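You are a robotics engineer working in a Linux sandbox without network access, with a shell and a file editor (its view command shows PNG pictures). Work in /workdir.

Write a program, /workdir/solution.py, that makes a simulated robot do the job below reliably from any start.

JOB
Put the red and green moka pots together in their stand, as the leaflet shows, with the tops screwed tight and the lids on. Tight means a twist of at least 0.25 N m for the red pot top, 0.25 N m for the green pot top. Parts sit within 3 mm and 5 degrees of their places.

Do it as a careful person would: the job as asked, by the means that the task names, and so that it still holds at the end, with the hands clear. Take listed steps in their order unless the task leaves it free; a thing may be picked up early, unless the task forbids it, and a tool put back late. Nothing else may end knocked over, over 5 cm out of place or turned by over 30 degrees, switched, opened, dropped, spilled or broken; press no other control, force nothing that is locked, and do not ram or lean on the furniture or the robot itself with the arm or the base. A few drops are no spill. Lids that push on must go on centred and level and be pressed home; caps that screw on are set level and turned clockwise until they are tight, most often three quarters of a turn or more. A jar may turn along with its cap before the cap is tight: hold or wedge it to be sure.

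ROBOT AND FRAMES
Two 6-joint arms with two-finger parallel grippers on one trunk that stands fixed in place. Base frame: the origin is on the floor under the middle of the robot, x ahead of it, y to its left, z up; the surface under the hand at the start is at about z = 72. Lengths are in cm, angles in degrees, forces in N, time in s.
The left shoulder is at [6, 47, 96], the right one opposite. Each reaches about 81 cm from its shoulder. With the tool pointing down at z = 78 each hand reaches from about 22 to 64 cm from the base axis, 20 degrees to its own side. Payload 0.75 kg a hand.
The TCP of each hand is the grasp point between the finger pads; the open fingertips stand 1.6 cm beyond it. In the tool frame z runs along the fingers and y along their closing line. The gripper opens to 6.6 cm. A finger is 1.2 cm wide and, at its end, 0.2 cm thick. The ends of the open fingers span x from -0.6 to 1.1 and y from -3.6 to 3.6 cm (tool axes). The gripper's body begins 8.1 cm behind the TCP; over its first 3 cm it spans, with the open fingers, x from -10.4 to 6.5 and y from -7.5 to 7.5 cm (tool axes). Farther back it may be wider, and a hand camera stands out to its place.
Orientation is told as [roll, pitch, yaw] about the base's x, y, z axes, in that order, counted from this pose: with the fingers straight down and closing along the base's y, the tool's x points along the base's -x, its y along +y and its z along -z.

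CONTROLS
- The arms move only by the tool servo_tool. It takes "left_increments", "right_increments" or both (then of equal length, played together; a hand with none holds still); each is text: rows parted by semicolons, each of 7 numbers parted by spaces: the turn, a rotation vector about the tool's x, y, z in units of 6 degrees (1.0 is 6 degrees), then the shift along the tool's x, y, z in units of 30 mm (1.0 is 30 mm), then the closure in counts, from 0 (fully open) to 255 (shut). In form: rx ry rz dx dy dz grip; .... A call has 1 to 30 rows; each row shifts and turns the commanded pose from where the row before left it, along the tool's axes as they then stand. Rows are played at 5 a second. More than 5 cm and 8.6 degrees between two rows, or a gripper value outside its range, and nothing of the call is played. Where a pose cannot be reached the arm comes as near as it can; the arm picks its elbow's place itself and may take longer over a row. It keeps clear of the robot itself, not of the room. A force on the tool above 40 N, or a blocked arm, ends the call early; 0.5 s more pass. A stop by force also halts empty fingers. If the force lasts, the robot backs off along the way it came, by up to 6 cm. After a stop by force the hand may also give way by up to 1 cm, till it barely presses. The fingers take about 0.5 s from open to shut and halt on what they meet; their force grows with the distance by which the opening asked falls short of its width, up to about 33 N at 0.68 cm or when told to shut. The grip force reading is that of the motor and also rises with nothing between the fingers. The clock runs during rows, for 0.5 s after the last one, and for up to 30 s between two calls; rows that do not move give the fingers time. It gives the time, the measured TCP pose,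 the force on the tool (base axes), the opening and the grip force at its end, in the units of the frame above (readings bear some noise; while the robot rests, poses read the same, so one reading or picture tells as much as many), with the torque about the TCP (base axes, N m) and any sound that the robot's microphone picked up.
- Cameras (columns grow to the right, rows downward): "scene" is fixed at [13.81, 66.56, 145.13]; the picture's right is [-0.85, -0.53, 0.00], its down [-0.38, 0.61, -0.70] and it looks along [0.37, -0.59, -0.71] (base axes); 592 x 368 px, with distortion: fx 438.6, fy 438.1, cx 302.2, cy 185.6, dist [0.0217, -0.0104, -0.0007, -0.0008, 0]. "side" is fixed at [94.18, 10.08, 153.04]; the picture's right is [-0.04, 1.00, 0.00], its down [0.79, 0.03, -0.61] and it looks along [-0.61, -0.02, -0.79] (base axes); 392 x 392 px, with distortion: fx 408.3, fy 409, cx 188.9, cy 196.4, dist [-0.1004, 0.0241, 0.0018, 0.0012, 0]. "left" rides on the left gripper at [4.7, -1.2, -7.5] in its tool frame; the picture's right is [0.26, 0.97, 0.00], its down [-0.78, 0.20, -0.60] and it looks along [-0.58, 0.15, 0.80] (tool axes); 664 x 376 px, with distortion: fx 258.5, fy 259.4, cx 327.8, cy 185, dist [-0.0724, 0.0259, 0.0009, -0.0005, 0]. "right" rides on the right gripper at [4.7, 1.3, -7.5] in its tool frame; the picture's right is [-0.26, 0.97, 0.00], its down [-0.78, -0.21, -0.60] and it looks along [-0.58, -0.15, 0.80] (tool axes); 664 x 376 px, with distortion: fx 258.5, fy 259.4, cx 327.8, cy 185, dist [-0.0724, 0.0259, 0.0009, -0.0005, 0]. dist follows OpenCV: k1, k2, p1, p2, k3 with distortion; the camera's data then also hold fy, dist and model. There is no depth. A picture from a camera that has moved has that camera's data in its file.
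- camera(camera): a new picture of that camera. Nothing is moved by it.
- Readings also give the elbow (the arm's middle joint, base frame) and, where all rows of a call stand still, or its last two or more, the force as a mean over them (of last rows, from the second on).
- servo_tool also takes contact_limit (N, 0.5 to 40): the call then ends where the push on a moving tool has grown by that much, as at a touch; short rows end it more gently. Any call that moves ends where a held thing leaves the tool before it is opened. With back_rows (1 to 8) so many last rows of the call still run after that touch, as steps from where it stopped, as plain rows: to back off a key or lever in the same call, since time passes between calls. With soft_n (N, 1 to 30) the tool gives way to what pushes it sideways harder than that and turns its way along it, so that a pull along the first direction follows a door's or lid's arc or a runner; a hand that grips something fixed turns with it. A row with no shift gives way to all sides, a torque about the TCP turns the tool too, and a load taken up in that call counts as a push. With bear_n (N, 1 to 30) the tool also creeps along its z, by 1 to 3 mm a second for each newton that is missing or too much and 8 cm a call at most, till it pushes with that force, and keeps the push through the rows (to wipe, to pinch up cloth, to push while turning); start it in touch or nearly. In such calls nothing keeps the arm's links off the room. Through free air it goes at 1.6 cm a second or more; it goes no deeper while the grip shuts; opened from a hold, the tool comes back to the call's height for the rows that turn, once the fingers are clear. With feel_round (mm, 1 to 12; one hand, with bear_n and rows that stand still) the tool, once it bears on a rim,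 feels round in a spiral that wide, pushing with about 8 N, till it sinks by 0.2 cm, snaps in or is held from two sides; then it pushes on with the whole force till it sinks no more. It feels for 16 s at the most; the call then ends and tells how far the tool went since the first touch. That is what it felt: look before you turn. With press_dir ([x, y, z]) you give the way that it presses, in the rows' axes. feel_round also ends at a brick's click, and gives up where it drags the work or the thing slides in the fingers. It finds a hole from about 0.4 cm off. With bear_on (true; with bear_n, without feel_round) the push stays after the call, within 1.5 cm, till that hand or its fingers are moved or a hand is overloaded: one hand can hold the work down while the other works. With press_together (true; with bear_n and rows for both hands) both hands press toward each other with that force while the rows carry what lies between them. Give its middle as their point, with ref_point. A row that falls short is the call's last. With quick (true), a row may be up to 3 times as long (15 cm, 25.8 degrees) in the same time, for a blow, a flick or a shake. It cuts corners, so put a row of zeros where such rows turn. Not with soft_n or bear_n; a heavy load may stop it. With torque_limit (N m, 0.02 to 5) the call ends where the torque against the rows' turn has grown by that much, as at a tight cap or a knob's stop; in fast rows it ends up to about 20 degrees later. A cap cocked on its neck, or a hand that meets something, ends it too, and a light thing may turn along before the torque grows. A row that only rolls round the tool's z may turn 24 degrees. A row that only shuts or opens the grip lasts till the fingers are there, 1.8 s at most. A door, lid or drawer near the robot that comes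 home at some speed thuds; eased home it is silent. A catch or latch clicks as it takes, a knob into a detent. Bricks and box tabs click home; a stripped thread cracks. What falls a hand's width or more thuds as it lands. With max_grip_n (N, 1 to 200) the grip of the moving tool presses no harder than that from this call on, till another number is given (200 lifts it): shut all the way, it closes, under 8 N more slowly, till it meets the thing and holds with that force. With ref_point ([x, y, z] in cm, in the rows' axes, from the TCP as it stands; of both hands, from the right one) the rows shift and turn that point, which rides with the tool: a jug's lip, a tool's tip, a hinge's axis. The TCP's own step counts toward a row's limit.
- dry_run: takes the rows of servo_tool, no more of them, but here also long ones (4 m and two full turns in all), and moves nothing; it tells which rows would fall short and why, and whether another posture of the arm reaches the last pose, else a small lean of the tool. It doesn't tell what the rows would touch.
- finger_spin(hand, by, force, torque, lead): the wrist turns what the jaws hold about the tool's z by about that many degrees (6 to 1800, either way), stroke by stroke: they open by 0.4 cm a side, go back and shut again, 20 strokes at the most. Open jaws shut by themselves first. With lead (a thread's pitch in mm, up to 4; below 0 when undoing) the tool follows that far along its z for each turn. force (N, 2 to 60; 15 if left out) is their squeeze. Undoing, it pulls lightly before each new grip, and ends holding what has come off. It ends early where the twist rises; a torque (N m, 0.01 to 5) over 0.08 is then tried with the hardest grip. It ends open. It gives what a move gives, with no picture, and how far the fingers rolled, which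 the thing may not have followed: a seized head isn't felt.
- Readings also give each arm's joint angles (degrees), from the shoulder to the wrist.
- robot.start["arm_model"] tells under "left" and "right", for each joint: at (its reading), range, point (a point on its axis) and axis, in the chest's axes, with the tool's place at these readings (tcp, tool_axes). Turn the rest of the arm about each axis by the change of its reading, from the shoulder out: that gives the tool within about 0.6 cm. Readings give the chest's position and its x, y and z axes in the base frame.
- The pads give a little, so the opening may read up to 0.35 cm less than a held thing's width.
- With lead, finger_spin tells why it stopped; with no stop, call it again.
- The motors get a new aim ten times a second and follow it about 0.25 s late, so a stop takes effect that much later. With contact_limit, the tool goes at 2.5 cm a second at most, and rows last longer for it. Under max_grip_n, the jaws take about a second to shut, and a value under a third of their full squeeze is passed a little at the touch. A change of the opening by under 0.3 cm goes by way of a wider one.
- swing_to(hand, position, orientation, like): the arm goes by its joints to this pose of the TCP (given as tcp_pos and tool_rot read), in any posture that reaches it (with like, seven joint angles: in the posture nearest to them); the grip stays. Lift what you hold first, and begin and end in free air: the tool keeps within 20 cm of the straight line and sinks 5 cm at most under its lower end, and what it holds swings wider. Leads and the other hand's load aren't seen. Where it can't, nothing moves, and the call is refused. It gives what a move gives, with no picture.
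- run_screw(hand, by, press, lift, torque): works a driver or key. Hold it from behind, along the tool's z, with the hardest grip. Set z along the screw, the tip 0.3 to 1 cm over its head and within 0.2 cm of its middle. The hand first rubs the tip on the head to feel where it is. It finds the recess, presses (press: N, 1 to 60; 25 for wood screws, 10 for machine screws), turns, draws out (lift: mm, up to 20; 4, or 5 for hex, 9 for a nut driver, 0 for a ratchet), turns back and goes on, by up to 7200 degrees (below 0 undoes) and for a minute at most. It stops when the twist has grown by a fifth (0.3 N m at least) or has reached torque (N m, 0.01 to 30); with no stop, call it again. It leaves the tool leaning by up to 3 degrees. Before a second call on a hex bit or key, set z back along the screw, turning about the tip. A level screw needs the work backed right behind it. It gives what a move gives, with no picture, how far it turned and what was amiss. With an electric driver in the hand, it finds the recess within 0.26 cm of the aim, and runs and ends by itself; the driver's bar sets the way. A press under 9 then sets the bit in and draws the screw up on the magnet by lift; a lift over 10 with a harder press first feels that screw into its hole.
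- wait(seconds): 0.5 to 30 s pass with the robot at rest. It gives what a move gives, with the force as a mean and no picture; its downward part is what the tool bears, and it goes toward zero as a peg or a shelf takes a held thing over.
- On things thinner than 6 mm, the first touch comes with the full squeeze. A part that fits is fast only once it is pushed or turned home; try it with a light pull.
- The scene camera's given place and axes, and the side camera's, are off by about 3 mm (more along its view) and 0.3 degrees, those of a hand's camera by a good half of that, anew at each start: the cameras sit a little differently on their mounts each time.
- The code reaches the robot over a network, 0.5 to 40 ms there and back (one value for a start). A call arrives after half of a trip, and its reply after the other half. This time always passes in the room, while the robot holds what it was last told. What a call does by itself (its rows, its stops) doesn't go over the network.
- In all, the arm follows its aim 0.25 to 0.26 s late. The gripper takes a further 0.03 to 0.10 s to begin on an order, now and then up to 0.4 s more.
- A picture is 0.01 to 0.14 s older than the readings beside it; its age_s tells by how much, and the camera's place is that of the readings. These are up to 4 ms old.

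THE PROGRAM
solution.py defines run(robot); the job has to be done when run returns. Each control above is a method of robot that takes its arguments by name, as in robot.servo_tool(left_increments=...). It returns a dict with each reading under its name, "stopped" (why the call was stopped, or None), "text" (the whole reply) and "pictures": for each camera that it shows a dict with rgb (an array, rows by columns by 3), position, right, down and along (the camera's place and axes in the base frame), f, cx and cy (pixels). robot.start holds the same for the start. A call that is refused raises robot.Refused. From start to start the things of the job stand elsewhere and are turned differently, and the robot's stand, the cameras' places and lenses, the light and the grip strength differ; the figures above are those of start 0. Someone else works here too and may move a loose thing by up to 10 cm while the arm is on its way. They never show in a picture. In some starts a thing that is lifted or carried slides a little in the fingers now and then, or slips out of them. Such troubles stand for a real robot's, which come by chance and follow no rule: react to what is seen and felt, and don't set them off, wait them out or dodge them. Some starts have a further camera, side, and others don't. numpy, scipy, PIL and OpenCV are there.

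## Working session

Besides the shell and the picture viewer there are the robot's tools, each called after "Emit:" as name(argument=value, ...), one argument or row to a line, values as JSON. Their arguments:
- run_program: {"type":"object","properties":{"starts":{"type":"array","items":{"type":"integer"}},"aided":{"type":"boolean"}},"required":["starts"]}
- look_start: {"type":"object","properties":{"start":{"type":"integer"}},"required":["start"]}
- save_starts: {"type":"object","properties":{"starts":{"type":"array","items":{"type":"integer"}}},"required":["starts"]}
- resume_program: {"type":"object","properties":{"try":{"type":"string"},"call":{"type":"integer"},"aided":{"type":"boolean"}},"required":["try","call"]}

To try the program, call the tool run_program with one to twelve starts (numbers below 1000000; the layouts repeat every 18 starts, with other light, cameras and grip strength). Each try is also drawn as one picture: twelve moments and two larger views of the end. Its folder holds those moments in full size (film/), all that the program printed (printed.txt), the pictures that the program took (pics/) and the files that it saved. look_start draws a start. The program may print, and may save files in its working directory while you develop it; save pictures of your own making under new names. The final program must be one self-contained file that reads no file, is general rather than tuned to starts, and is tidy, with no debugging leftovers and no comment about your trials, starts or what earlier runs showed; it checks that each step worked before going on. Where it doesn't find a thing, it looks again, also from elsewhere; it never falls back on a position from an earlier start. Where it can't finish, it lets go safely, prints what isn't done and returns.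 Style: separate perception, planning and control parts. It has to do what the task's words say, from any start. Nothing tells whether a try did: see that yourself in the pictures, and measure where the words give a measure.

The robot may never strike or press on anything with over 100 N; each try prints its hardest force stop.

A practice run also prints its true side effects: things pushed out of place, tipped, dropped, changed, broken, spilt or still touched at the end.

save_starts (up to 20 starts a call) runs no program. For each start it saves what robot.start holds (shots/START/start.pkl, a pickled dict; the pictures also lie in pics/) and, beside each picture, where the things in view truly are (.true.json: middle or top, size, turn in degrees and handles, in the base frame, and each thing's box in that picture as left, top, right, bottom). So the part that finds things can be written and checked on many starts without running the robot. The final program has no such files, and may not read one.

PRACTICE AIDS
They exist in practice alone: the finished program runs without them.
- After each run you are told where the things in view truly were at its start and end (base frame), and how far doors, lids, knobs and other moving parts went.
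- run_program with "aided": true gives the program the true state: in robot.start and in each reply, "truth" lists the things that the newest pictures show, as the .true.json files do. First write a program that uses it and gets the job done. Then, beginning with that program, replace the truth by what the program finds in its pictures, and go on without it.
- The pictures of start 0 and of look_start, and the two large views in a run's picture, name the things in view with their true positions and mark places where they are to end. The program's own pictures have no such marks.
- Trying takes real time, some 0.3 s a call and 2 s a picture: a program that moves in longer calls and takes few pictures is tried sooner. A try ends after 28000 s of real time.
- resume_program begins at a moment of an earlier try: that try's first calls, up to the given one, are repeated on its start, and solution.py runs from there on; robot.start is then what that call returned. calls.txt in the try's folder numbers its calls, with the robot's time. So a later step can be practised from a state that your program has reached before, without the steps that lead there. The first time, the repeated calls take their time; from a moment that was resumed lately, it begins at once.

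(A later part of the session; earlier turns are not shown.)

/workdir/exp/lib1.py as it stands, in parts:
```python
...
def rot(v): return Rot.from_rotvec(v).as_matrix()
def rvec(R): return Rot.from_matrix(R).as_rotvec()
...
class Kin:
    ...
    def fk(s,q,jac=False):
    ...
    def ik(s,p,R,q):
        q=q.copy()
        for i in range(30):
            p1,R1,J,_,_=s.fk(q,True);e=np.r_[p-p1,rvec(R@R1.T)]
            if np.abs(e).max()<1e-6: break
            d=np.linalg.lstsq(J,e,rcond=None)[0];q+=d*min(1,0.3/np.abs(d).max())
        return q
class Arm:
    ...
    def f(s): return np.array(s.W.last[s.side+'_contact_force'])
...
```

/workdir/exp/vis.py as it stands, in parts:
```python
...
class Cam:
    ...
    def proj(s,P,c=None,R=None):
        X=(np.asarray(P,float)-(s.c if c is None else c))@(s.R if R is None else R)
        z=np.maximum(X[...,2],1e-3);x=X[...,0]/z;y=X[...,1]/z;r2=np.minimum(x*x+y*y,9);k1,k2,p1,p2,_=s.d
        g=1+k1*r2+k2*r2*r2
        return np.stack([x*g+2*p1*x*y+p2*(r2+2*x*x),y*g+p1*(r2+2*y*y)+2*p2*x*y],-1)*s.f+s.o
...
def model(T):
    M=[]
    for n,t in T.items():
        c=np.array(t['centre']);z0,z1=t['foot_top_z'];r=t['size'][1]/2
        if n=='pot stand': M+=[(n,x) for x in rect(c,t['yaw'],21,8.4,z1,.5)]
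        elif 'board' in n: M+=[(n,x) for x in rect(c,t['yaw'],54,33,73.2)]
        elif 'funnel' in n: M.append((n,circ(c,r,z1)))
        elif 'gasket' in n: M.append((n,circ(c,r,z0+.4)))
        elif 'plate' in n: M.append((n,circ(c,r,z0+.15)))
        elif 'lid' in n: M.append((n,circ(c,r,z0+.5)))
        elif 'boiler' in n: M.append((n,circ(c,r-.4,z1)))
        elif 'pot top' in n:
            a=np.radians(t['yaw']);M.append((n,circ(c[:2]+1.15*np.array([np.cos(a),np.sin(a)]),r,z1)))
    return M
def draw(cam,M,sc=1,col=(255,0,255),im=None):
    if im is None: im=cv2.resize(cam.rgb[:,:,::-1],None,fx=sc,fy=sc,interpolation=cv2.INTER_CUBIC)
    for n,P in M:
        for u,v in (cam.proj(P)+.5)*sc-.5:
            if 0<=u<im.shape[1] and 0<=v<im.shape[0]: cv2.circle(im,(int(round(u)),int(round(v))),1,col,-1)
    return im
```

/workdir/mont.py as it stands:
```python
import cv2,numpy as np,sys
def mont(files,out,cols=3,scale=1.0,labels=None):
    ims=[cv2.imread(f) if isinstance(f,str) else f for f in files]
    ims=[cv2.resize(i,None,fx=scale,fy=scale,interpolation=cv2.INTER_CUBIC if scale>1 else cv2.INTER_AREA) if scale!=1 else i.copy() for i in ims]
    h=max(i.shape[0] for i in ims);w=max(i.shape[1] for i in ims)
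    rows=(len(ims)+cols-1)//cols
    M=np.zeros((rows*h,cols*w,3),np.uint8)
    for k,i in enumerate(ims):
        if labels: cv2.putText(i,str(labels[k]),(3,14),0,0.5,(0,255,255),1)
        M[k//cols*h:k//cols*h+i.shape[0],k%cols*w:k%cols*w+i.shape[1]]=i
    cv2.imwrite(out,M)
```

View /workdir/v/a.png

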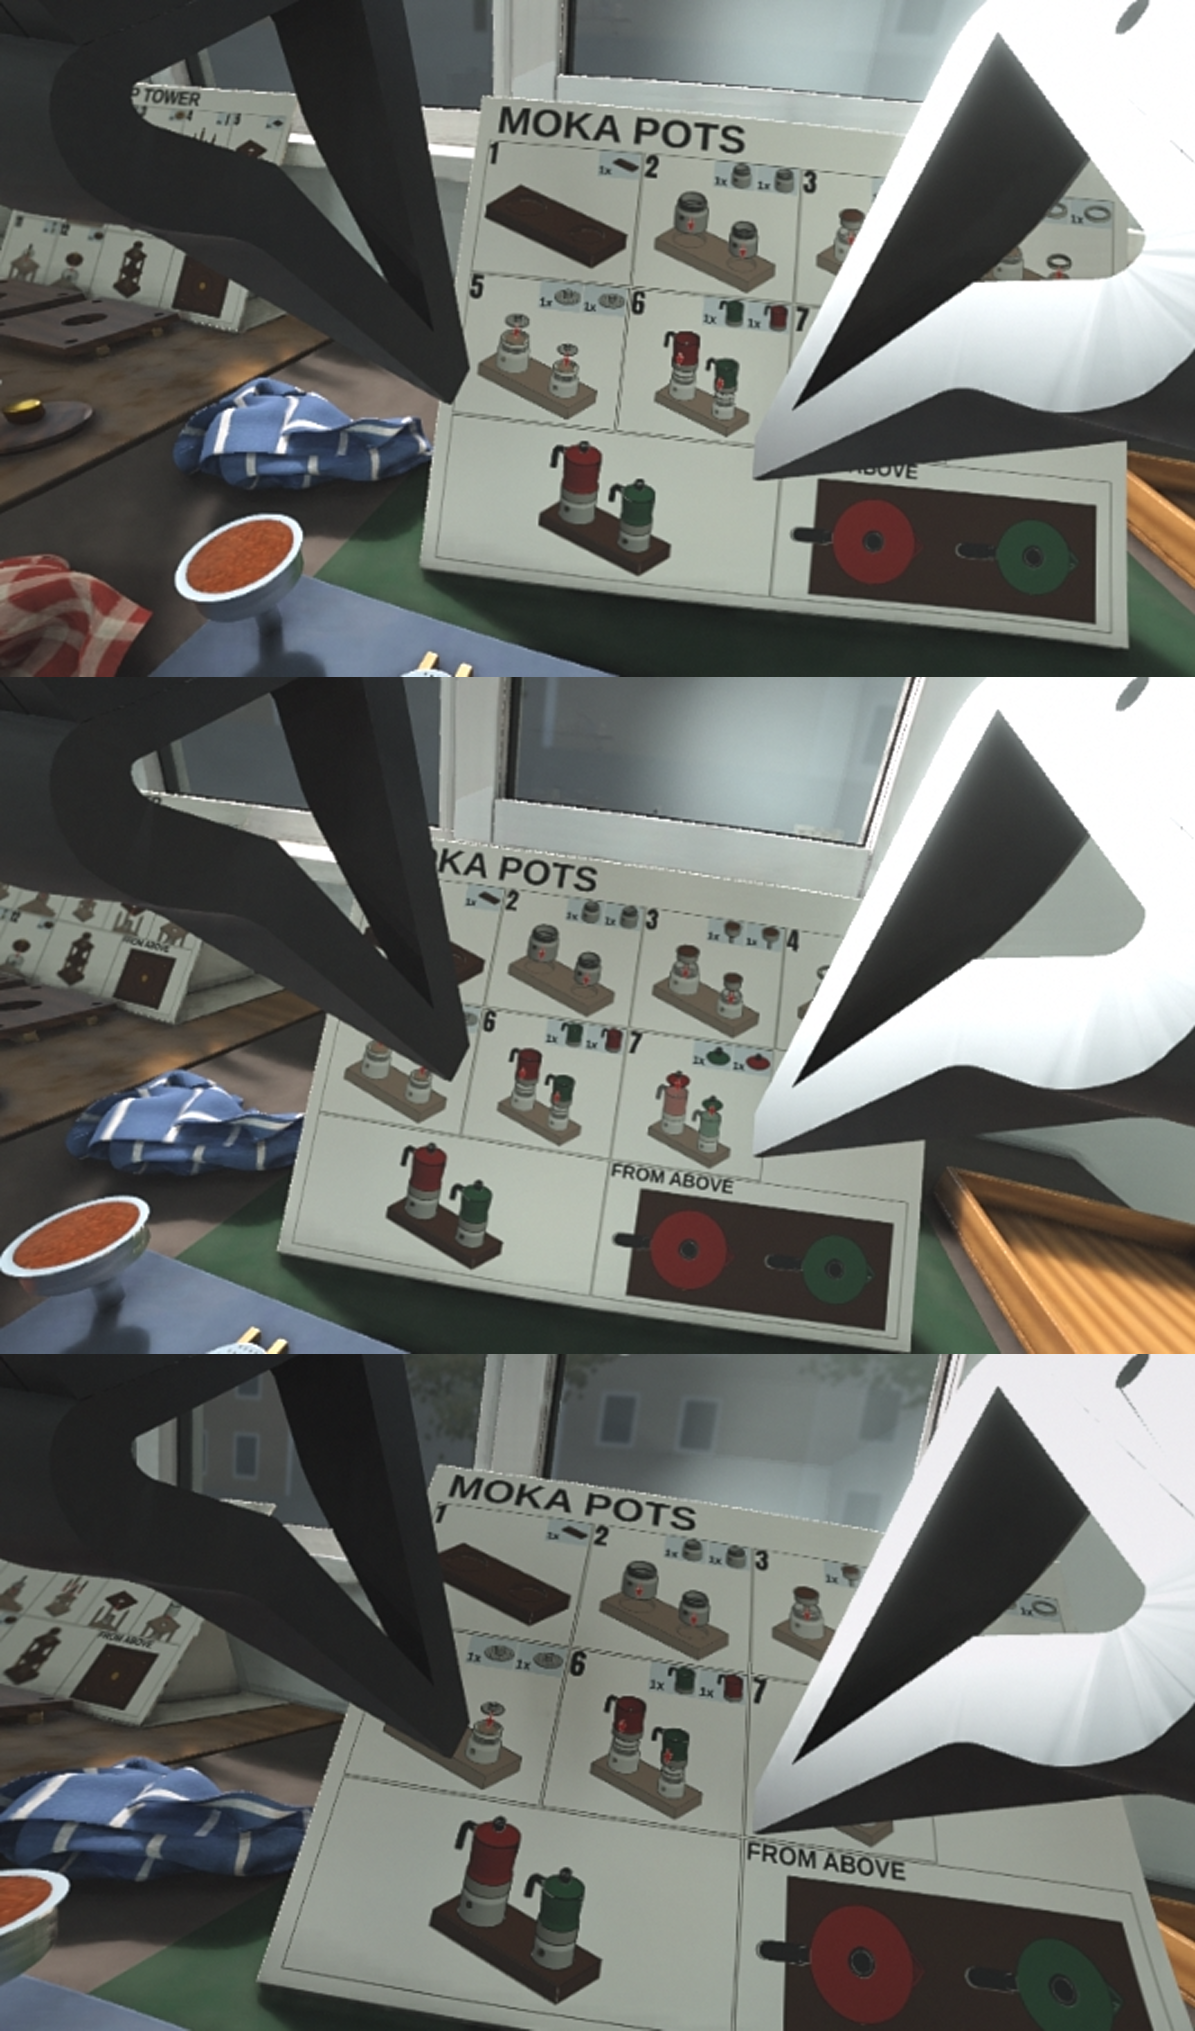

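```bash
cd /workdir; sed -i "s/    for n,t in T.items():/    for n,t in T.items():\n        if 'foot_top_z' not in t: continue/" exp/vis.py; rm v/a.png; python3 -c "
import sys;sys.path.insert(0,'exp')
from vis import *
D=pickle.load(open('runs/004_start0/log.pkl','rb'))
L=[l for l in D['log'] if l['tag']=='cal']
mont([draw(Cam(l['pic']),model(l['truth'])) for l in L[:40:6]+L[41:43]],'v/a.png',3)
"
```

```text
(no output)
```

View /workdir/v/a.png

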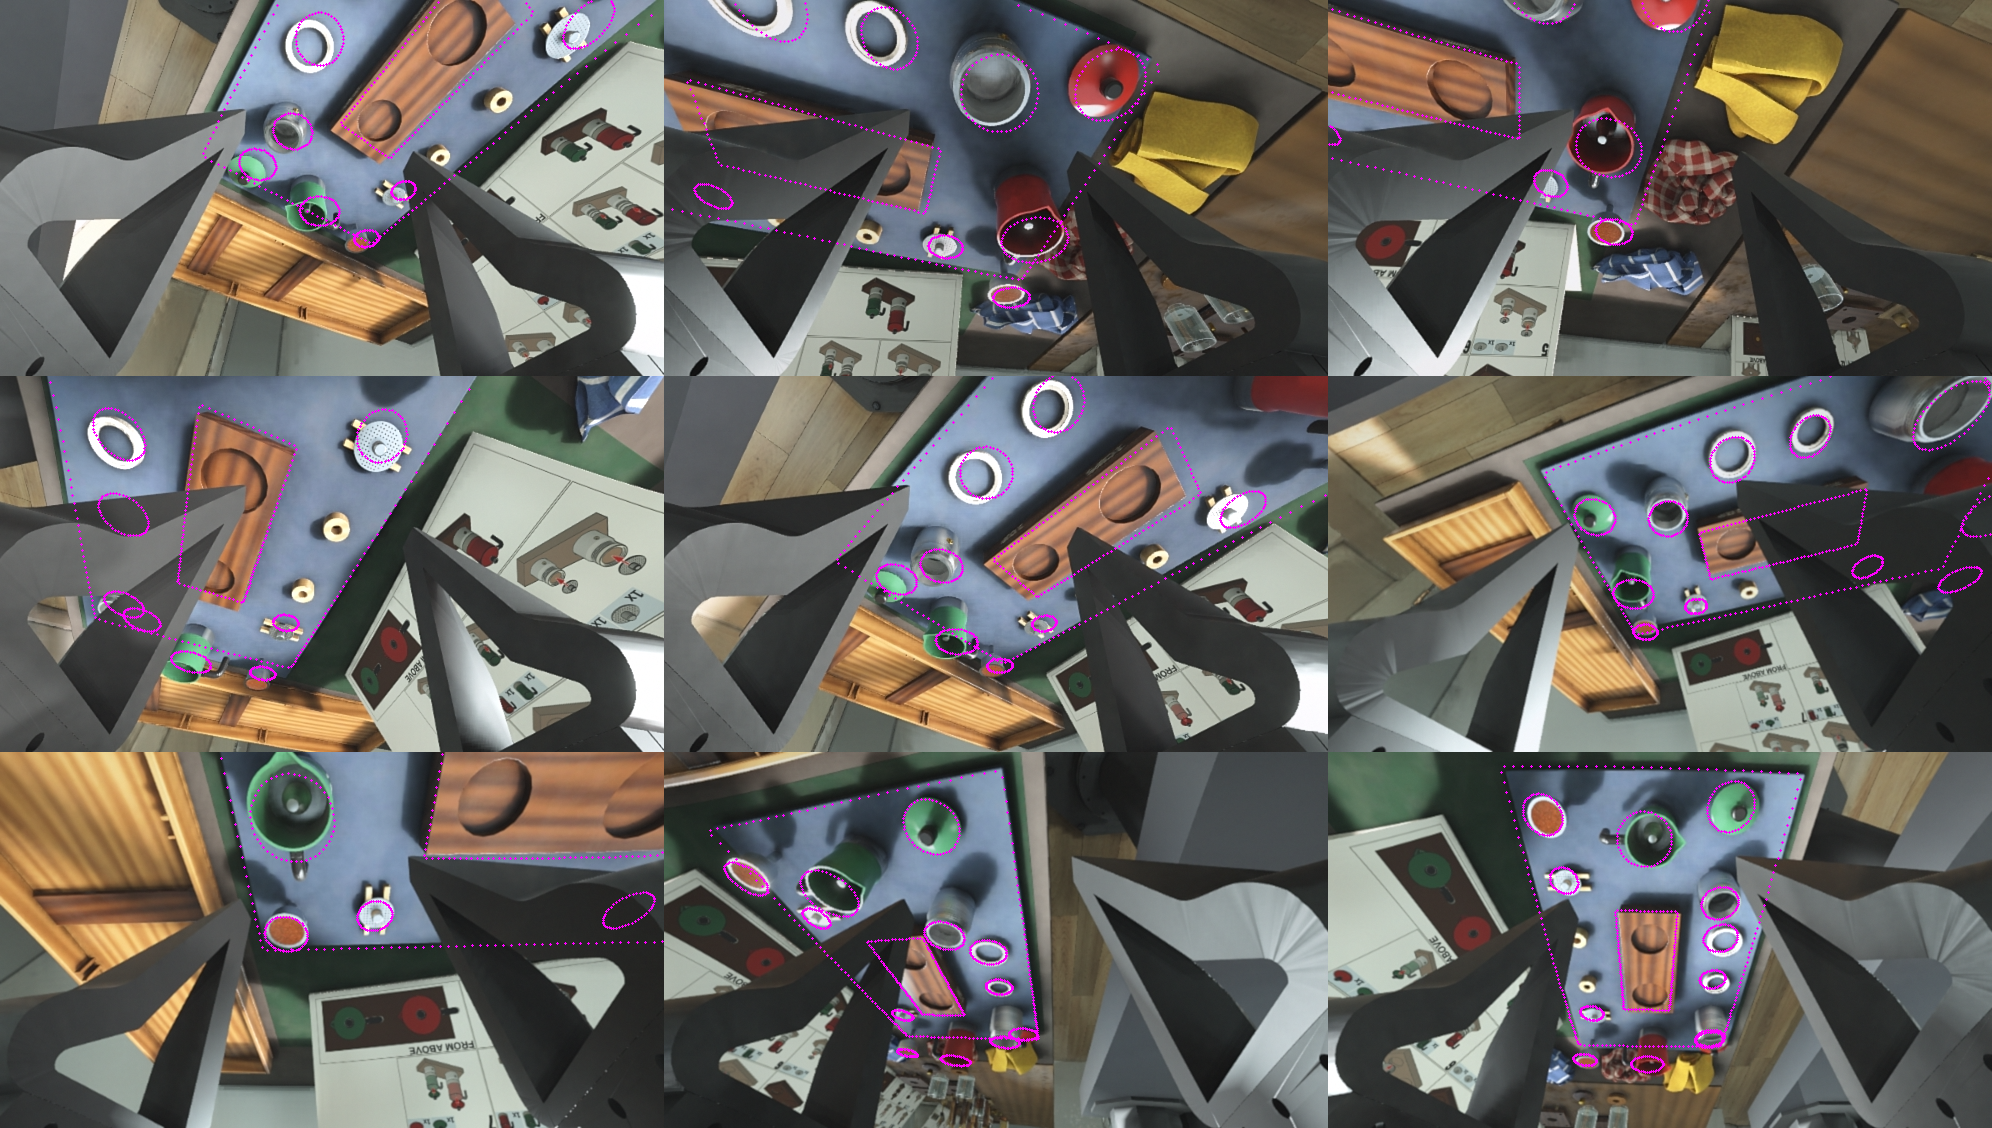

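```bash
cd /workdir; cat > exp/fit.py <<'E'
from vis import *
from scipy.ndimage import map_coordinates
def fmask(side):
    m=np.ones((376,664),np.uint8)
    for P in ([(0,110),(250,100),(254,132),(125,376),(0,376)],[(396,170),(412,142),(540,200),(664,225),(664,376),(430,376)]):
        P=np.array(P,float)
        if side=='right': P[:,0]=655.6-P[:,0];P[:,0]=np.where(P[:,0]>650,664,P[:,0])
        cv2.fillPoly(m,[P.astype(np.int32)],0)
    m[:2]=0;m[-2:]=0;m[:,:2]=0;m[:,-2:]=0
    return m
def samp(img,uv):
    sh=uv.shape[:-1];u=uv.reshape(-1,2).astype(np.float32)
    n=len(u);pad=(-n)%1000;u=np.vstack([u,np.zeros((pad,2),np.float32)]).reshape(-1,1000,2)
    o=cv2.remap(img,u[...,0],u[...,1],cv2.INTER_LINEAR,borderMode=cv2.BORDER_CONSTANT)
    return o.reshape(n+pad,-1)[:n].reshape(*sh,-1)
def tangents(M):
    P=[];T=[];ids=[]
    for i,(n,X) in enumerate(M):
        t=np.gradient(X,axis=0);t/=np.linalg.norm(t,axis=1)[:,None];P.append(X);T.append(t);ids+=[i]*len(X)
    return np.vstack(P),np.vstack(T),np.array(ids)
def pose(cam,x,piv):
    Q=rot(x[3:]);return piv+Q@(cam.c-piv)+x[:3],Q@cam.R
def fitpose(cam,M,side,x0=None,coarse=True):
    P,T,ids=tangents(M);mask=fmask(side).astype(np.float32)
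    g=np.sqrt(cam.rgb.astype(np.float32)/255)
    img=cv2.GaussianBlur(g,(0,0),.7)
    piv=cam.c;x=np.zeros(6) if x0 is None else x0.copy()
    def nrm(x):
        c,R=pose(cam,x,piv);uv=cam.proj(P,c,R);t=cam.proj(P+.01*T,c,R)-uv;l=np.linalg.norm(t,axis=1)+1e-9
        ok=(samp(mask,uv)[:,0]>.99)&(((P-c)@R)[:,2]>2)
        return uv,np.c_[-t[:,1],t[:,0]]/l[:,None],ok
    if coarse:
        b=cv2.GaussianBlur(g,(0,0),2);gx=cv2.Sobel(b,-1,1,0)*mask[...,None];gy=cv2.Sobel(b,-1,0,1)*mask[...,None]
        uv,n,ok=nrm(x);best=-1
        for a in np.radians(np.arange(-5,5.1,.5)):
            for bb in np.radians(np.arange(-5,5.1,.5)):
              for cc in np.radians([-3,-1.5,0,1.5,3]):
                xx=np.r_[x[:3],x[3:]+cam.R@[a,bb,cc]];c,R=pose(cam,xx,piv);u=cam.proj(P[ok][::2],c,R)
                e=np.linalg.norm(samp(gx,u)*n[ok][::2,:1]+samp(gy,u)*n[ok][::2,1:],axis=1)
                s=np.minimum(e,.35).sum()
                if s>best: best=s;xb=xx
        x=xb
    for rng in (6,5,4,3,2,1.5,1.5):
        uv,n,ok=nrm(x);s=np.arange(-rng-1,rng+1.01,.25)
        pr=samp(img,uv[:,None]+s[None,:,None]*n[:,None])
        e=np.linalg.norm(pr[:,4:]-pr[:,:-4],axis=2);s=s[2:-2]
        pk=np.zeros_like(e,bool);pk[:,1:-1]=(e[:,1:-1]>=e[:,:-2])&(e[:,1:-1]>e[:,2:])
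        sc=pk*np.sqrt(e)*np.exp(-.5*(s/rng)**2);j=np.clip(sc.argmax(1),1,len(s)-2);i=np.arange(len(j))
        a,b,c=e[i,j-1],e[i,j],e[i,j+1];d=s[j]+.25*np.clip(.5*(a-c)/(a-2*b+c-1e-9),-1,1)
        ok&=(b>.02)&(sc.max(1)>0);tgt=uv+d[:,None]*n
        def res(x):
            c,R=pose(cam,x,piv);return ((cam.proj(P[ok],c,R)-tgt[ok])*n[ok]).sum(1)
        for it in range(4):
            r=res(x);J=np.stack([(res(x+1e-4*np.eye(6)[k])-r)/1e-4 for k in range(6)],1)
            w=1/(1+(r/(rng*.35))**2)**2;Pr=np.diag([1/2.**2]*3+[1/.1**2]*3)
            H=J.T@(J*w[:,None])+Pr;x=x-np.linalg.solve(H,J.T@(w*r)+Pr@x)
    return x,dict(n=int((np.abs(r)<1).sum()),tot=int(ok.sum()),cov=np.linalg.inv(H),P=P[ok],tgt=tgt[ok],nrm=n[ok],ids=ids[ok],r=r)
if __name__=='__main__':
  for run in sys.argv[1:]:
    D=pickle.load(open(f'runs/{run}/log.pkl','rb'));out=[];ims=[]
    for l in D['log']:
        cam=Cam(l['pic']);M=[m for m in model(D['log'][-1]['truth']) if any(k in m[0] for k in('board','stand','funnel','plate','gasket'))]
        x,info=fitpose(cam,M,l['cam'],None if l['tag']=='cal' else x,l['tag']=='cal')
        c,R=pose(cam,x,cam.c);out.append((c,R,info))
        m=D['moves'][l['move']];tcp=c+rot(x[3:])@(m['p']-cam.c)
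        print(l['cam'][0],l['tag'][0],'q',np.degrees(m['q']).round(0),'dtcp',tcp-m['p'],'rot',np.degrees(x[3:]),info['n'],info['tot'],'sd',np.sqrt(np.diag(info['cov']))[:3].max().round(2))
        cam.c,cam.R=c,R;ims.append(draw(cam,model(l['truth'])))
    pickle.dump(out,open(f'runs/{run}/poses.pkl','wb'))
    mont(ims[:60:7],'v/a.png',3)
E
cd /workdir; time python3 exp/fit.py 004_start0 | cut -c1-120
```

```text
l c q [ 56.  33.  57.  -0.  90. -13.] dtcp [ 0.18  0.47 -0.25] rot [ 1.93 -0.86  0.81] 293 342 sd 0.08
l c q [ 56.  40.  63.  -0.  86. -41.] dtcp [0.29 0.31 0.  ] rot [ 2.46 -0.72  0.37] 161 184 sd 0.06
l c q [ 43.  40.  58.   0.  82. -47.] dtcp [ 0.26  0.45 -0.09] rot [2.09 0.02 0.47] 235 256 sd 0.06
l c q [ 60.  33.  69.  -0. 100.  20.] dtcp [0.27 0.52 0.14] rot [ 2.3  -1.5   0.26] 273 313 sd 0.08
l c q [ 42.   7. 116.   0.  58.  92.] dtcp [ 0.2   0.27 -0.09] rot [ 2.39 -0.34 -0.32] 69 71 sd 0.16
l c q [29. 32. 73.  0. 91. 19.] dtcp [ 0.06  0.54 -0.05] rot [ 1.68 -0.1   0.51] 151 167 sd 0.19
l s q [29. 34. 69.  0. 92. 20.] dtcp [ 0.02  0.56 -0.07] rot [ 1.57 -0.23  0.54] 149 166 sd 0.23
l s q [29. 36. 67.  0. 93. 20.] dtcp [-0.04  0.52 -0.1 ] rot [ 1.7  -0.41  0.56] 150 168 sd 0.22
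l s q [29. 37. 65.  0. 94. 20.] dtcp [-0.23  0.39 -0.21] rot [ 2.04 -1.04  0.61] 156 166 sd 0.24
l c q [ 43.  10. 110.   0.  60.  46.] dtcp [ 0.14  0.56 -0.1 ] rot [ 1.61 -0.16 -0.36] 197 242 sd 0.09
l c q [ 60.  48.  52.   0.  95. -11.] dtcp [ 0.22  0.53 -0.02] rot [ 2.08 -1.17  0.39] 193 245 sd 0.05
l c q [ 37.  39.  47.   0.  94. -22.] dtcp [ 0.26  0.42 -0.23] rot [1.78 0.36 1.  ] 266 317 sd 0.09
l c q [ 43.  19.  87.   0.  94. -20.] dtcp [0.31 0.51 0.12] rot [ 2.49 -0.56  0.24] 289 341 sd 0.07
l c q [ 55.  47.  49.  -0.  83. -42.] dtcp [ 0.19  0.47 -0.14] rot [ 1.95 -0.52  0.74] 136 148 sd 0.07
l c q [ 36.  14. 103.   0.  58.   3.] dtcp [ 0.09  0.3  -0.33] rot [ 2.09 -0.31 -0.01] 157 196 sd 0.07
l s q [ 36.  14. 102.   0.  59.   4.] dtcp [ 0.07  0.33 -0.36] rot [ 2.08 -0.38  0.04] 165 197 sd 0.07
l s q [ 37.  14. 102.   0.  59.   5.] dtcp [ 0.07  0.31 -0.34] rot [ 2.04 -0.41 -0.02] 164 199 sd 0.07
l s q [ 37.  14. 104.   0.  57.   5.] dtcp [ 0.08  0.29 -0.33] rot [ 2.11 -0.33 -0.02] 159 196 sd 0.07
l c q [ 25.   1. 111.   1.  68.  26.] dtcp [ 0.33  0.55 -0.06] rot [1.65 1.05 0.01] 131 138 sd 0.19
l c q [ 46.  41.  60.  -0.  68. -67.] dtcp [ 0.27  0.4  -0.27] rot [1.89 0.27 0.44] 152 163 sd 0.07
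l c q [ 41.  17. 106.   0.  58. -33.] dtcp [ 0.26  0.52 -0.17] rot [ 1.72  0.29 -0.07] 286 331 sd 0.05
l c q [ 29.  14.  92.   0.  76. -30.] dtcp [ 0.23  0.49 -0.19] rot [1.77 0.55 0.47] 315 353 sd 0.12
l c q [ 44.  29.  84.   0.  67. -44.] dtcp [ 0.23  0.45 -0.27] rot [ 1.85 -0.24  0.03] 271 334 sd 0.05
l c q [42. 40. 66.  0. 82. 25.] dtcp [ 0.07  0.27 -0.09] rot [ 2.49 -0.69  0.25] 132 143 sd 0.06
l s q [42. 40. 66.  0. 82. 26.] dtcp [ 0.04  0.29 -0.09] rot [ 2.49 -0.7   0.23] 137 149 sd 0.06
l s q [42. 40. 68.  0. 81. 26.] dtcp [0.12 0.3  0.08] rot [ 2.2  -0.24  0.18] 133 143 sd 0.09
l s q [42. 39. 69.  0. 81. 26.] dtcp [0.1  0.28 0.04] rot [ 2.31 -0.42  0.12] 138 154 sd 0.06
l c q [ 30.  36.  64.   0.  80. -51.] dtcp [-0.12  0.23 -0.21] rot [ 2.13 -0.43  0.63] 284 327 sd 0.07
l c q [ 47. -12. 122.   0.  59.  50.] dtcp [ 0.19  0.48 -0.27] rot [ 1.95 -0.42  0.14] 254 311 sd 0.08
l c q [ 41.  15. 107.   0.  58. -47.] dtcp [ 0.26  0.51 -0.13] rot [ 1.93  0.04 -0.21] 307 379 sd 0.04
l c q [43. 34. 70.  0. 84. 62.] dtcp [ 0.21  0.3  -0.1 ] rot [ 2.46 -0.34  0.42] 183 221 sd 0.06
l c q [ 52.  19.  82.  -0.  79. -32.] dtcp [ 0.29  0.41 -0.05] rot [ 2.17 -0.41  0.51] 314 380 sd 0.07
l c q [52. 25. 87. -0. 82. -1.] dtcp [0.26 0.53 0.03] rot [ 2.25 -0.87  0.1 ] 227 282 sd 0.06
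l s q [53. 26. 85. -0. 84. -1.] dtcp [0.33 0.55 0.08] rot [ 2.08 -0.57  0.24] 251 301 sd 0.06
l s q [54. 26. 85.  0. 84.  0.] dtcp [ 0.32  0.59 -0.01] rot [ 2.03 -0.8   0.17] 246 308 sd 0.06
l s q [53. 26. 85.  0. 83.  0.] dtcp [ 0.29  0.52 -0.04] rot [ 2.09 -0.84  0.29] 249 299 sd 0.06
l c q [58. 24. 83. -0. 72. -0.] dtcp [ 0.32  0.59 -0.18] rot [ 1.68 -0.58  0.24] 311 395 sd 0.06
l c q [45. 25. 87.  0. 78.  6.] dtcp [0.21 0.4  0.04] rot [ 2.33 -0.52  0.2 ] 262 301 sd 0.05
l c q [ 27.  30.  59.   0.  91. -42.] dtcp [ 0.28  0.5  -0.33] rot [1.6  0.87 1.07] 313 371 sd 0.09
l c q [ 35.  40.  57.   0.  78. -39.] dtcp [ 0.22  0.33 -0.18] rot [1.97 0.4  0.49] 199 233 sd 0.07
l c q [ 31.  41.  45.   0.  95. -63.] dtcp [-0.45  0.14 -0.07] rot [ 2.46 -0.92  1.13] 280 337 sd 0.1
l c q [ 35.  14.  94.   0.  75. -78.] dtcp [ 0.44  0.47 -0.02] rot [2.26 0.5  0.19] 223 276 sd 0.09
l s q [ 35.  14.  94.   0.  75. -80.] dtcp [ 0.42  0.44 -0.03] rot [2.23 0.51 0.18] 225 281 sd 0.09
l s q [ 35.  14.  94.   0.  75. -80.] dtcp [ 0.38  0.44 -0.04] rot [2.28 0.46 0.16] 228 284 sd 0.09
l s q [ 36.  14.  95.   0.  74. -79.] dtcp [ 0.43  0.47 -0.01] rot [2.27 0.48 0.15] 227 285 sd 0.09
r c q [64. 26. 70. -0. 84. 67.] dtcp [-0.08  0.58 -0.44] rot [-1.21 -1.84 -0.41] 281 308 sd 0.14
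r c q [ 48.  29.  76.   0.  87. -30.] dtcp [-0.13  0.23 -0.07] rot [-0.81 -1.28 -0.43] 314 358 sd 0.06
r c q [ 50.  39.  64.  -0.  76. -57.] dtcp [-0.02  0.13  0.  ] rot [-0.66 -0.9  -0.46] 213 269 sd 0.07
r c q [56. 42. 62. -0. 98. 60.] dtcp [ 0.02  0.2  -0.41] rot [-1.25 -1.86 -0.13] 170 188 sd 0.12
r c q [50. 35. 63. -0. 81. 30.] dtcp [ 0.01  0.35 -0.12] rot [-0.92 -1.37 -0.62] 203 224 sd 0.12
r c q [49. 28. 74. -0. 90. -9.] dtcp [-0.04  0.25 -0.02] rot [-0.77 -1.29 -0.51] 288 298 sd 0.08
r s q [49. 28. 70.  0. 92. -8.] dtcp [-0.02  0.25 -0.04] rot [-0.74 -1.24 -0.58] 312 332 sd 0.09
r s q [50. 30. 67.  0. 93. -8.] dtcp [-0.04  0.29 -0.05] rot [-0.75 -1.26 -0.6 ] 316 339 sd 0.09
r s q [49. 30. 69.  0. 92. -8.] dtcp [-0.05  0.25 -0.07] rot [-0.75 -1.3  -0.58] 291 299 sd 0.08
r c q [43. 43. 55.  0. 82. 30.] dtcp [ 0.2   0.29 -0.09] rot [-1.23 -0.9  -0.75] 169 181 sd 0.16
r c q [ 54.  31.  69.  -0.  69. -42.] dtcp [-0.23  0.02 -0.39] rot [ 0.05 -1.63 -0.22] 311 387 sd 0.07
r c q [ 51.  33.  79.  -0.  69. -52.] dtcp [-0.15  0.14 -0.05] rot [-0.56 -1.14 -0.29] 237 281 sd 0.05
r c q [  42.   34.   63.   -0.   76. -107.] dtcp [-0.12  0.02 -0.04] rot [-0.61 -0.88 -0.57] 237 287 sd 0.09
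r c q [ 36.  45.  52.   0.  83. -66.] dtcp [-0.04  0.07 -0.05] rot [-0.86 -0.8  -0.49] 412 462 sd 0.05
r c q [ 55.   2. 120.  -1.  48. -40.] dtcp [-0.16  0.29  0.  ] rot [-0.29 -0.89 -0.09] 333 403 sd 0.09
r s q [ 56.   2. 119.  -1.  47. -39.] dtcp [-0.15  0.24  0.03] rot [-0.23 -0.83 -0.1 ] 326 388 sd 0.09
r s q [ 58.   2. 119.  -2.  48. -36.] dtcp [-0.42  0.28 -0.56] rot [-0.14 -1.9  -0.15] 318 388 sd 0.08
r s q [ 58.   1. 120.  -2.  48. -36.] dtcp [-0.44  0.33 -0.61] rot [-0.17 -1.97 -0.17] 306 385 sd 0.08
r c q [ 41.  29.  63.  -0.  88. -65.] dtcp [-0.04  0.14 -0.01] rot [-0.77 -0.83 -0.58] 432 495 sd 0.09
r c q [58. 22. 83. -0. 89. 30.] dtcp [ 0.01  0.32 -0.08] rot [-0.59 -1.39 -0.4 ] 236 239 sd 0.1
r c q [68. 48. 50. -0. 82. 73.] dtcp [ 0.05  0.33 -0.12] rot [-0.33 -1.29 -0.57] 266 306 sd 0.07
r c q [ 43.  29.  86.  -1.  53. -44.] dtcp [-0.13  0.23 -0.03] rot [-0.56 -0.84 -0.3 ] 334 374 sd 0.06
real	0m40.390s
user	0m39.925s
sys	0m0.614s
```

```bash
cd /workdir; (python3 exp/fit.py 004_start2 >/dev/null & python3 exp/fit.py 004_start5 > /dev/null; wait); cat > exp/a3.py <<'E'
from vis import *
from scipy.optimize import least_squares
def grav(k,q):
    p,R,J,P,A=k.fk(q,True)
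    pts=[(P[1]+P[2])/2,(P[2]+P[4])/2,P[4]+8*R[:,2]];ms=[.8,.8,.9];last=[1,2,5]
    t=np.zeros(6)
    for x,m,l in zip(pts,ms,last):
        for j in range(l+1): t[j]+=A[j]@np.cross((x-P[j])/100,[0,0,-9.8*m])
    return t
for run in ['004_start0','004_start2','004_start5']:
  D=pickle.load(open(f'runs/{run}/log.pkl','rb'));PO=pickle.load(open(f'runs/{run}/poses.pkl','rb'))
  for side in('left','right'):
    k=Kin(D['model'][side]);S=[]
    for l,(c,R,info) in zip(D['log'],PO):
        if l['cam']!=side: continue
        m=D['moves'][l['move']];cam=Cam(l['pic']);q=k.ik(m['p'],m['R'],m['q']);qc=k.ik(m['cp'],m['cR'],m['q'])
        p,Rt,J,_,_=k.fk(q,True);J=J.copy();J[:3]+=np.cross(J[3:].T,cam.c-p).T
        y=np.r_[c-cam.c,rvec(R@cam.R.T)]
        C=info['cov']+np.diag([.03**2]*3+[np.radians(.05)**2]*3)
        B=np.zeros((6,6));B[:3,:3]=cam.R;B[3:,3:]=cam.R
        S.append((y,np.linalg.cholesky(np.linalg.inv(C)).T,J,B,grav(k,q),np.degrees(qc-q),p-cam.c))
    for name,use in (('off',[]),('off+grav',['g']),('off+grav+bl',['g','b']),('all+base',['g','b','w'])):
        A=[];Y=[];raw=[]
        for y,Wt,J,B,g,e,_ in S:
            Jd=J*np.pi/180
            cols=[Jd,B*np.r_[[1]*3,[np.pi/180]*3]]
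            if 'g' in use: cols.append((Jd*g)[:,[1,2,4]])
            if 'b' in use: cols.append(Jd*np.tanh(e/.15))
            if 'w' in use:
                Wb=np.eye(6)*np.r_[[1]*3,[np.pi/180]*3];cols.append(Wb)
            X=np.hstack(cols);raw.append(X);A.append(Wt@X);Y.append(Wt@y)
        A=np.array(A);Y=np.array(Y);n=A.shape[2];pr=np.ones(n)/2;pr[6:9]=1/.15;pr[9:12]=1/.2
        w=np.ones(len(A))
        for it in range(8):
            x=np.linalg.lstsq(np.vstack([(A*w[:,None,None]).reshape(-1,n),np.diag(pr)]),np.r_[(Y*w[:,None]).ravel(),np.zeros(n)],rcond=None)[0]
            r=np.linalg.norm(A@x-Y,axis=1);w=1/np.sqrt(1+(r/4)**2)
        E=np.array([s[0]-X@x for s,X in zip(S,raw)]);Et=E[:,:3]+np.cross(E[:,3:],np.array([s[6] for s in S]))
        print(run[-6:],side,name,'chi',np.median(r).round(1),'tcp',np.median(np.abs(Et),0)*1.48,'rot',np.degrees(np.median(np.abs(E[:,3:]),0))*1.48)
        if name=='off+grav+bl' or name=='off': print('      q',x[:6],'cam',x[6:12],x[12:15],x[15:])
E
python3 exp/a3.py
```

```text
start0 left off chi 4.8 tcp [0.07 0.11 0.09] rot [0.23 0.37 0.16]
      q [ 0.3   0.66 -1.02 -1.9   1.67  1.15] cam [ 0.08 -0.14  0.07 -0.15 -0.1  -0.11] [] []
start0 left off+grav chi 3.9 tcp [0.06 0.11 0.11] rot [0.18 0.24 0.16]
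start0 left off+grav+bl chi 4.0 tcp [0.07 0.11 0.09] rot [0.22 0.26 0.17]
      q [ 0.3   1.48 -1.19 -1.93  1.45  1.16] cam [ 0.07 -0.08 -0.11 -0.21 -0.14 -0.13] [-0.08  0.04 -0.34] [-0.    0.02  0.03 -0.03  0.07 -0.  ]
start0 left all+base chi 2.7 tcp [0.07 0.07 0.1 ] rot [0.19 0.26 0.14]
start0 right off chi 2.4 tcp [0.09 0.06 0.05] rot [0.08 0.1  0.11]
      q [ 0.48  0.2  -0.29 -1.21 -0.06  1.21] cam [ 0.21 -0.02  0.03 -0.08 -0.04 -0.05] [] []
start0 right off+grav chi 2.4 tcp [0.09 0.05 0.04] rot [0.07 0.12 0.11]
start0 right off+grav+bl chi 2.4 tcp [0.1  0.05 0.04] rot [0.08 0.11 0.11]
      q [ 0.49  0.04  0.12 -1.2   0.03  1.22] cam [ 0.21 -0.05  0.06 -0.09 -0.04 -0.05] [ 0.02 -0.13  0.13] [-0.    0.01  0.01 -0.03 -0.    0.01]
start0 right all+base chi 1.8 tcp [0.05 0.04 0.05] rot [0.07 0.13 0.08]
start2 left off chi 7.9 tcp [0.29 0.17 0.31] rot [0.5  0.69 0.68]
      q [ 1.63 -0.28  0.45 -3.43 -1.66 -3.67] cam [-0.16 -0.11 -0.01 -0.1   0.22  0.24] [] []
start2 left off+grav chi 7.6 tcp [0.29 0.17 0.27] rot [0.48 0.72 0.66]
start2 left off+grav+bl chi 7.6 tcp [0.29 0.15 0.27] rot [0.53 0.71 0.68]
      q [ 1.65 -0.58  0.35 -3.45 -1.83 -3.61] cam [-0.16 -0.04 -0.04 -0.13  0.18  0.2 ] [ 0.04  0.08 -0.56] [ 0.02  0.01 -0.01  0.1  -0.05 -0.07]
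start2 left all+base chi 7.7 tcp [0.24 0.13 0.27] rot [0.52 0.62 0.68]
start2 right off chi 5.9 tcp [0.16 0.25 0.14] rot [0.16 0.33 0.14]
      q [ 0.3  -1.15  1.5   1.06 -3.05  0.94] cam [-0.03 -0.11  0.28 -0.13 -0.05 -0.02] [] []
start2 right off+grav chi 5.2 tcp [0.12 0.25 0.09] rot [0.23 0.32 0.14]
start2 right off+grav+bl chi 4.9 tcp [0.1  0.2  0.09] rot [0.33 0.38 0.16]
      q [ 0.29 -2.26  2.05  1.18 -2.93  0.95] cam [ 0.01 -0.09  0.34 -0.2  -0.04 -0.02] [ 0.14 -0.12 -0.17] [ 0.06 -0.04 -0.03  0.23 -0.06  0.03]
start2 right all+base chi 3.0 tcp [0.12 0.04 0.1 ] rot [0.19 0.33 0.16]
start5 left off chi 3.6 tcp [0.14 0.11 0.12] rot [0.19 0.42 0.13]
      q [ 0.08  0.55 -1.05 -0.81  2.2  -3.09] cam [ 0.21  0.18 -0.27  0.09  0.06  0.04] [] []
start5 left off+grav chi 3.2 tcp [0.13 0.11 0.13] rot [0.24 0.46 0.14]
start5 left off+grav+bl chi 3.1 tcp [0.13 0.11 0.14] rot [0.22 0.4  0.14]
      q [ 0.08  0.75 -0.67 -0.81  2.3  -3.09] cam [ 0.22  0.16 -0.28  0.04  0.04  0.02] [-0.02 -0.14  0.23] [ 0.   -0.02 -0.01 -0.01  0.01 -0.01]
start5 left all+base chi 2.9 tcp [0.1  0.11 0.12] rot [0.23 0.42 0.13]
start5 right off chi 2.8 tcp [0.08 0.07 0.13] rot [0.18 0.15 0.1 ]
      q [ 0.87  0.35 -0.33 -2.62  0.4  -0.63] cam [ 0.11  0.2   0.17 -0.03  0.03 -0.01] [] []
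start5 right off+grav chi 2.8 tcp [0.08 0.07 0.11] rot [0.19 0.16 0.1 ]
start5 right off+grav+bl chi 2.6 tcp [0.08 0.07 0.12] rot [0.17 0.14 0.11]
      q [ 0.88  0.4  -1.18 -2.59  0.28 -0.61] cam [ 0.1   0.22  0.17  0.01 -0.01 -0.03] [-0.01  0.27 -0.17] [-0.02  0.03 -0.02 -0.01 -0.08  0.01]
start5 right all+base chi 2.6 tcp [0.06 0.07 0.11] rot [0.15 0.16 0.09]
```

```bash
cd /workdir; cat > exp/ba.py <<'E'
from fit import *
import scipy.sparse as sp, scipy.sparse.linalg as spl
def feats(cam,side):
    g=cv2.cvtColor(cam.rgb,cv2.COLOR_RGB2GRAY);g=(np.sqrt(g/255.)*255).astype(np.uint8)
    m=cv2.erode(fmask(side),np.ones((9,9),np.uint8))
    k,d=cv2.SIFT_create(contrastThreshold=.015,enable_precise_upscale=True).detectAndCompute(g,m)
    d=np.sqrt(d/d.sum(1,keepdims=True))
    return np.array([x.pt for x in k]),d
def tracks(cams,F):
    rays=[c.rays(f[0]) for c,f in zip(cams,F)];rays=[r/np.linalg.norm(r,axis=1)[:,None] for r in rays]
    par={}
    def find(a):
        while par.setdefault(a,a)!=a: a=par[a]
        return a
    npair=0
    for i in range(len(cams)):
        for j in range(i):
            S=F[i][1]@F[j][1].T;a=np.arange(len(S));b=S.argmax(1);s1=S[a,b];mut=S.argmax(0)[b]==a
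            S[a,b]=0;s2=S.max(1);ok=mut&((1-s1)<.7**2*(1-s2));a=a[ok];b=b[ok]
            if len(a)<12: continue
            A=rays[i][a]@cams[i].R;B=rays[j][b]@cams[j].R
            E,inl=cv2.findEssentialMat(A[:,:2]/A[:,2:],B[:,:2]/B[:,2:],np.eye(3),cv2.RANSAC,.999,1/258)
            if inl is None or inl.sum()<12: continue
            npair+=1
            for x,y in zip(a[inl.ravel()>0],b[inl.ravel()>0]): par[find((i,x))]=find((j,y))
    G={}
    for a in list(par): G.setdefault(find(a),[]).append(a)
    T=[g for g in G.values() if len({v for v,_ in g})==len(g) and len(g)>=3]
    return T,rays
def skew(v):
    K=np.zeros((len(v),3,3));K[:,0,1]=-v[:,2];K[:,0,2]=v[:,1];K[:,1,0]=v[:,2];K[:,1,2]=-v[:,0];K[:,2,0]=-v[:,1];K[:,2,1]=v[:,0];return K
if __name__=='__main__':
  for run in sys.argv[1:]:
    D=pickle.load(open(f'runs/{run}/log.pkl','rb'));PO=pickle.load(open(f'runs/{run}/poses.pkl','rb'))
    cams=[Cam(l['pic']) for l in D['log']];F=[feats(c,l['cam']) for c,l in zip(cams,D['log'])]
    T,rays=tracks(cams,F);print('feats',np.mean([len(f[0]) for f in F]),'tracks',len(T),'obs',sum(map(len,T)))
    C=np.array([p[0] for p in PO]);R=np.array([p[1] for p in PO]);C0=C.copy();R0_=R.copy()
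    X=[];vi=[];pi=[];ob=[]
    for g in T:
        d=np.array([(rays[v][k]@cams[v].R)@R[v].T for v,k in g]);c=C[[v for v,_ in g]]
        Pm=np.eye(3)-d[:,:,None]*d[:,None]
        if np.linalg.eigvalsh(Pm.mean(0))[0]<.002: continue
        x=np.linalg.solve(Pm.sum(0),np.einsum('nij,nj->i',Pm,c))
        if (((x-c)*d).sum(1)<4).any(): continue
        for v,k in g: vi.append(v);pi.append(len(X));n=rays[v][k]@cams[v].R;ob.append(n[:2]/n[2])
        X.append(x)
    X=np.array(X);vi=np.array(vi);pi=np.array(pi);ob=np.array(ob);nv=len(C);no=len(vi)
    for it in range(40):
        d=X[pi]-C[vi];Y=np.einsum('nji,nj->ni',R[vi],d);Y[:,2]=np.maximum(Y[:,2],1);r=(Y[:,:2]/Y[:,2:]-ob)*258
        Jp=np.zeros((no,2,3));Jp[:,0,0]=Jp[:,1,1]=1;Jp[:,:,2]=-Y[:,:2]/Y[:,2:];Jp*=258/Y[:,2,None,None]
        JX=Jp@R[vi].transpose(0,2,1);JC=np.concatenate([-JX,JX@skew(d)],2)
        sg=max(.5,6*.8**it);w=1/(1+(r**2).sum(1)/sg**2)/.4
        rows=np.repeat(np.arange(2*no),9);cols=np.concatenate([vi[:,None]*6+np.arange(6),6*nv+pi[:,None]*3+np.arange(3)],1).repeat(2,0).ravel()
        J=sp.csr_matrix(((np.concatenate([JC,JX],2)*w[:,None,None]).ravel(),(rows,cols)));H=(J.T@J).tocsc();g=J.T@(r*w[:,None]).ravel()
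        pr=np.r_[np.tile([1/.3**2]*3+[1/.01**2]*3,nv),np.full(3*len(X),1e-3)]
        g[:6*nv]+=pr[:6*nv]*np.c_[C-C0,Rot.from_matrix(R@R0_.transpose(0,2,1)).as_rotvec()].ravel()
        H=H+sp.diags(pr);dx=-spl.spsolve(H.tocsc(),g);dc=dx[:6*nv].reshape(-1,6)
        C+=dc[:,:3];R=Rot.from_rotvec(dc[:,3:]).as_matrix()@R;X+=dx[6*nv:].reshape(-1,3)
    e=np.linalg.norm(r,axis=1);print('med px',np.median(e),'inl',(e<1).mean(),np.bincount(vi[e<1],minlength=nv))
    print('moved',np.median(np.abs(C-C0),0),np.abs(C-C0).max(0))
    Hc=H[:6*nv,:6*nv].toarray()
    out=[(C[v],R[v],dict(cov=np.linalg.inv(Hc[6*v:6*v+6,6*v:6*v+6])*4)) for v in range(nv)]
    pickle.dump(out,open(f'runs/{run}/poses_ba.pkl','wb'))
E
time python3 exp/ba.py 004_start0 004_start2 004_start5; sed -e 's/poses.pkl/poses_ba.pkl/' exp/a3.py > exp/a4.py; python3 exp/a4.py | grep -E "off chi|all"
```

```text
feats 586.6865671641791 tracks 2350 obs 12099
med px 0.2404691670635428 inl 0.7846851956891662 [104  43 113  94  64 127 134 139 127  80  48 116 150  68 230 248 258 237 122  60  71 180 110 102 103  81  89  89 104  83  66 141 133 131 123 121 101 158 103  91 130  97 107  96  91  89  94  62  35
 112 115 137 131 123  59  96  60  35  51  46  55  51  41  93  48  42  79]
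moved [0.07 0.06 0.07] [0.69 0.37 0.51]
feats 523.8805970149253 tracks 2208 obs 12707
med px 0.2718520448183004 inl 0.7738576627577841 [146 176 158  86   8 140 152 158 147  75 118 164  49 157 173 195 167 171  24 115  86 143 124 164 199 196 183 165 108 118  44 174 115 109  93 110  19  69 135 127  97 159 145 129 139  57  95 156 170
   3  12   9  10   6  98  86  44 103 135 167 171 157 148 142  12  82  63]
moved [0.27 0.17 0.15] [2.13 1.41 1.04]
feats 462.53731343283584 tracks 2043 obs 10041
med px 0.23310879367873327 inl 0.7943177270908364 [ 77  14  64  74  78  72  79  89 100  66  89  50 115  62  79  85  73  73  74 119  91  89  80  39  30  37  34  99 115  77  75  84 111 133 129 111  73 119 152 105 119 138 129 114 118  43 106  80 134
 163  71  55  55  45  50  47 109  33 166 128 110 108 111  90 132 107  79]
moved [0.08 0.1  0.08] [1.64 1.05 0.52]
start0 left off chi 3.5 tcp [0.05 0.16 0.07] rot [0.05 0.09 0.04]
start0 left all+base chi 1.2 tcp [0.02 0.02 0.03] rot [0.04 0.07 0.03]
start0 right off chi 2.0 tcp [0.06 0.05 0.05] rot [0.04 0.08 0.03]
start0 right all+base chi 1.5 tcp [0.03 0.03 0.06] rot [0.05 0.07 0.03]
start2 left off chi 4.7 tcp [0.11 0.08 0.11] rot [0.11 0.15 0.12]
start2 left all+base chi 3.0 tcp [0.05 0.03 0.14] rot [0.07 0.16 0.04]
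start2 right off chi 4.5 tcp [0.05 0.12 0.11] rot [0.14 0.15 0.1 ]
start2 right all+base chi 2.4 tcp [0.05 0.06 0.11] rot [0.12 0.13 0.07]
start5 left off chi 3.9 tcp [0.12 0.17 0.09] rot [0.1  0.15 0.09]
start5 left all+base chi 2.4 tcp [0.07 0.07 0.06] rot [0.08 0.12 0.08]
start5 right off chi 2.0 tcp [0.03 0.02 0.12] rot [0.04 0.09 0.06]
start5 right all+base chi 1.6 tcp [0.03 0.02 0.09] rot [0.05 0.06 0.03]
real	5m59.560s
user	6m56.652s
sys	0m11.097s
```

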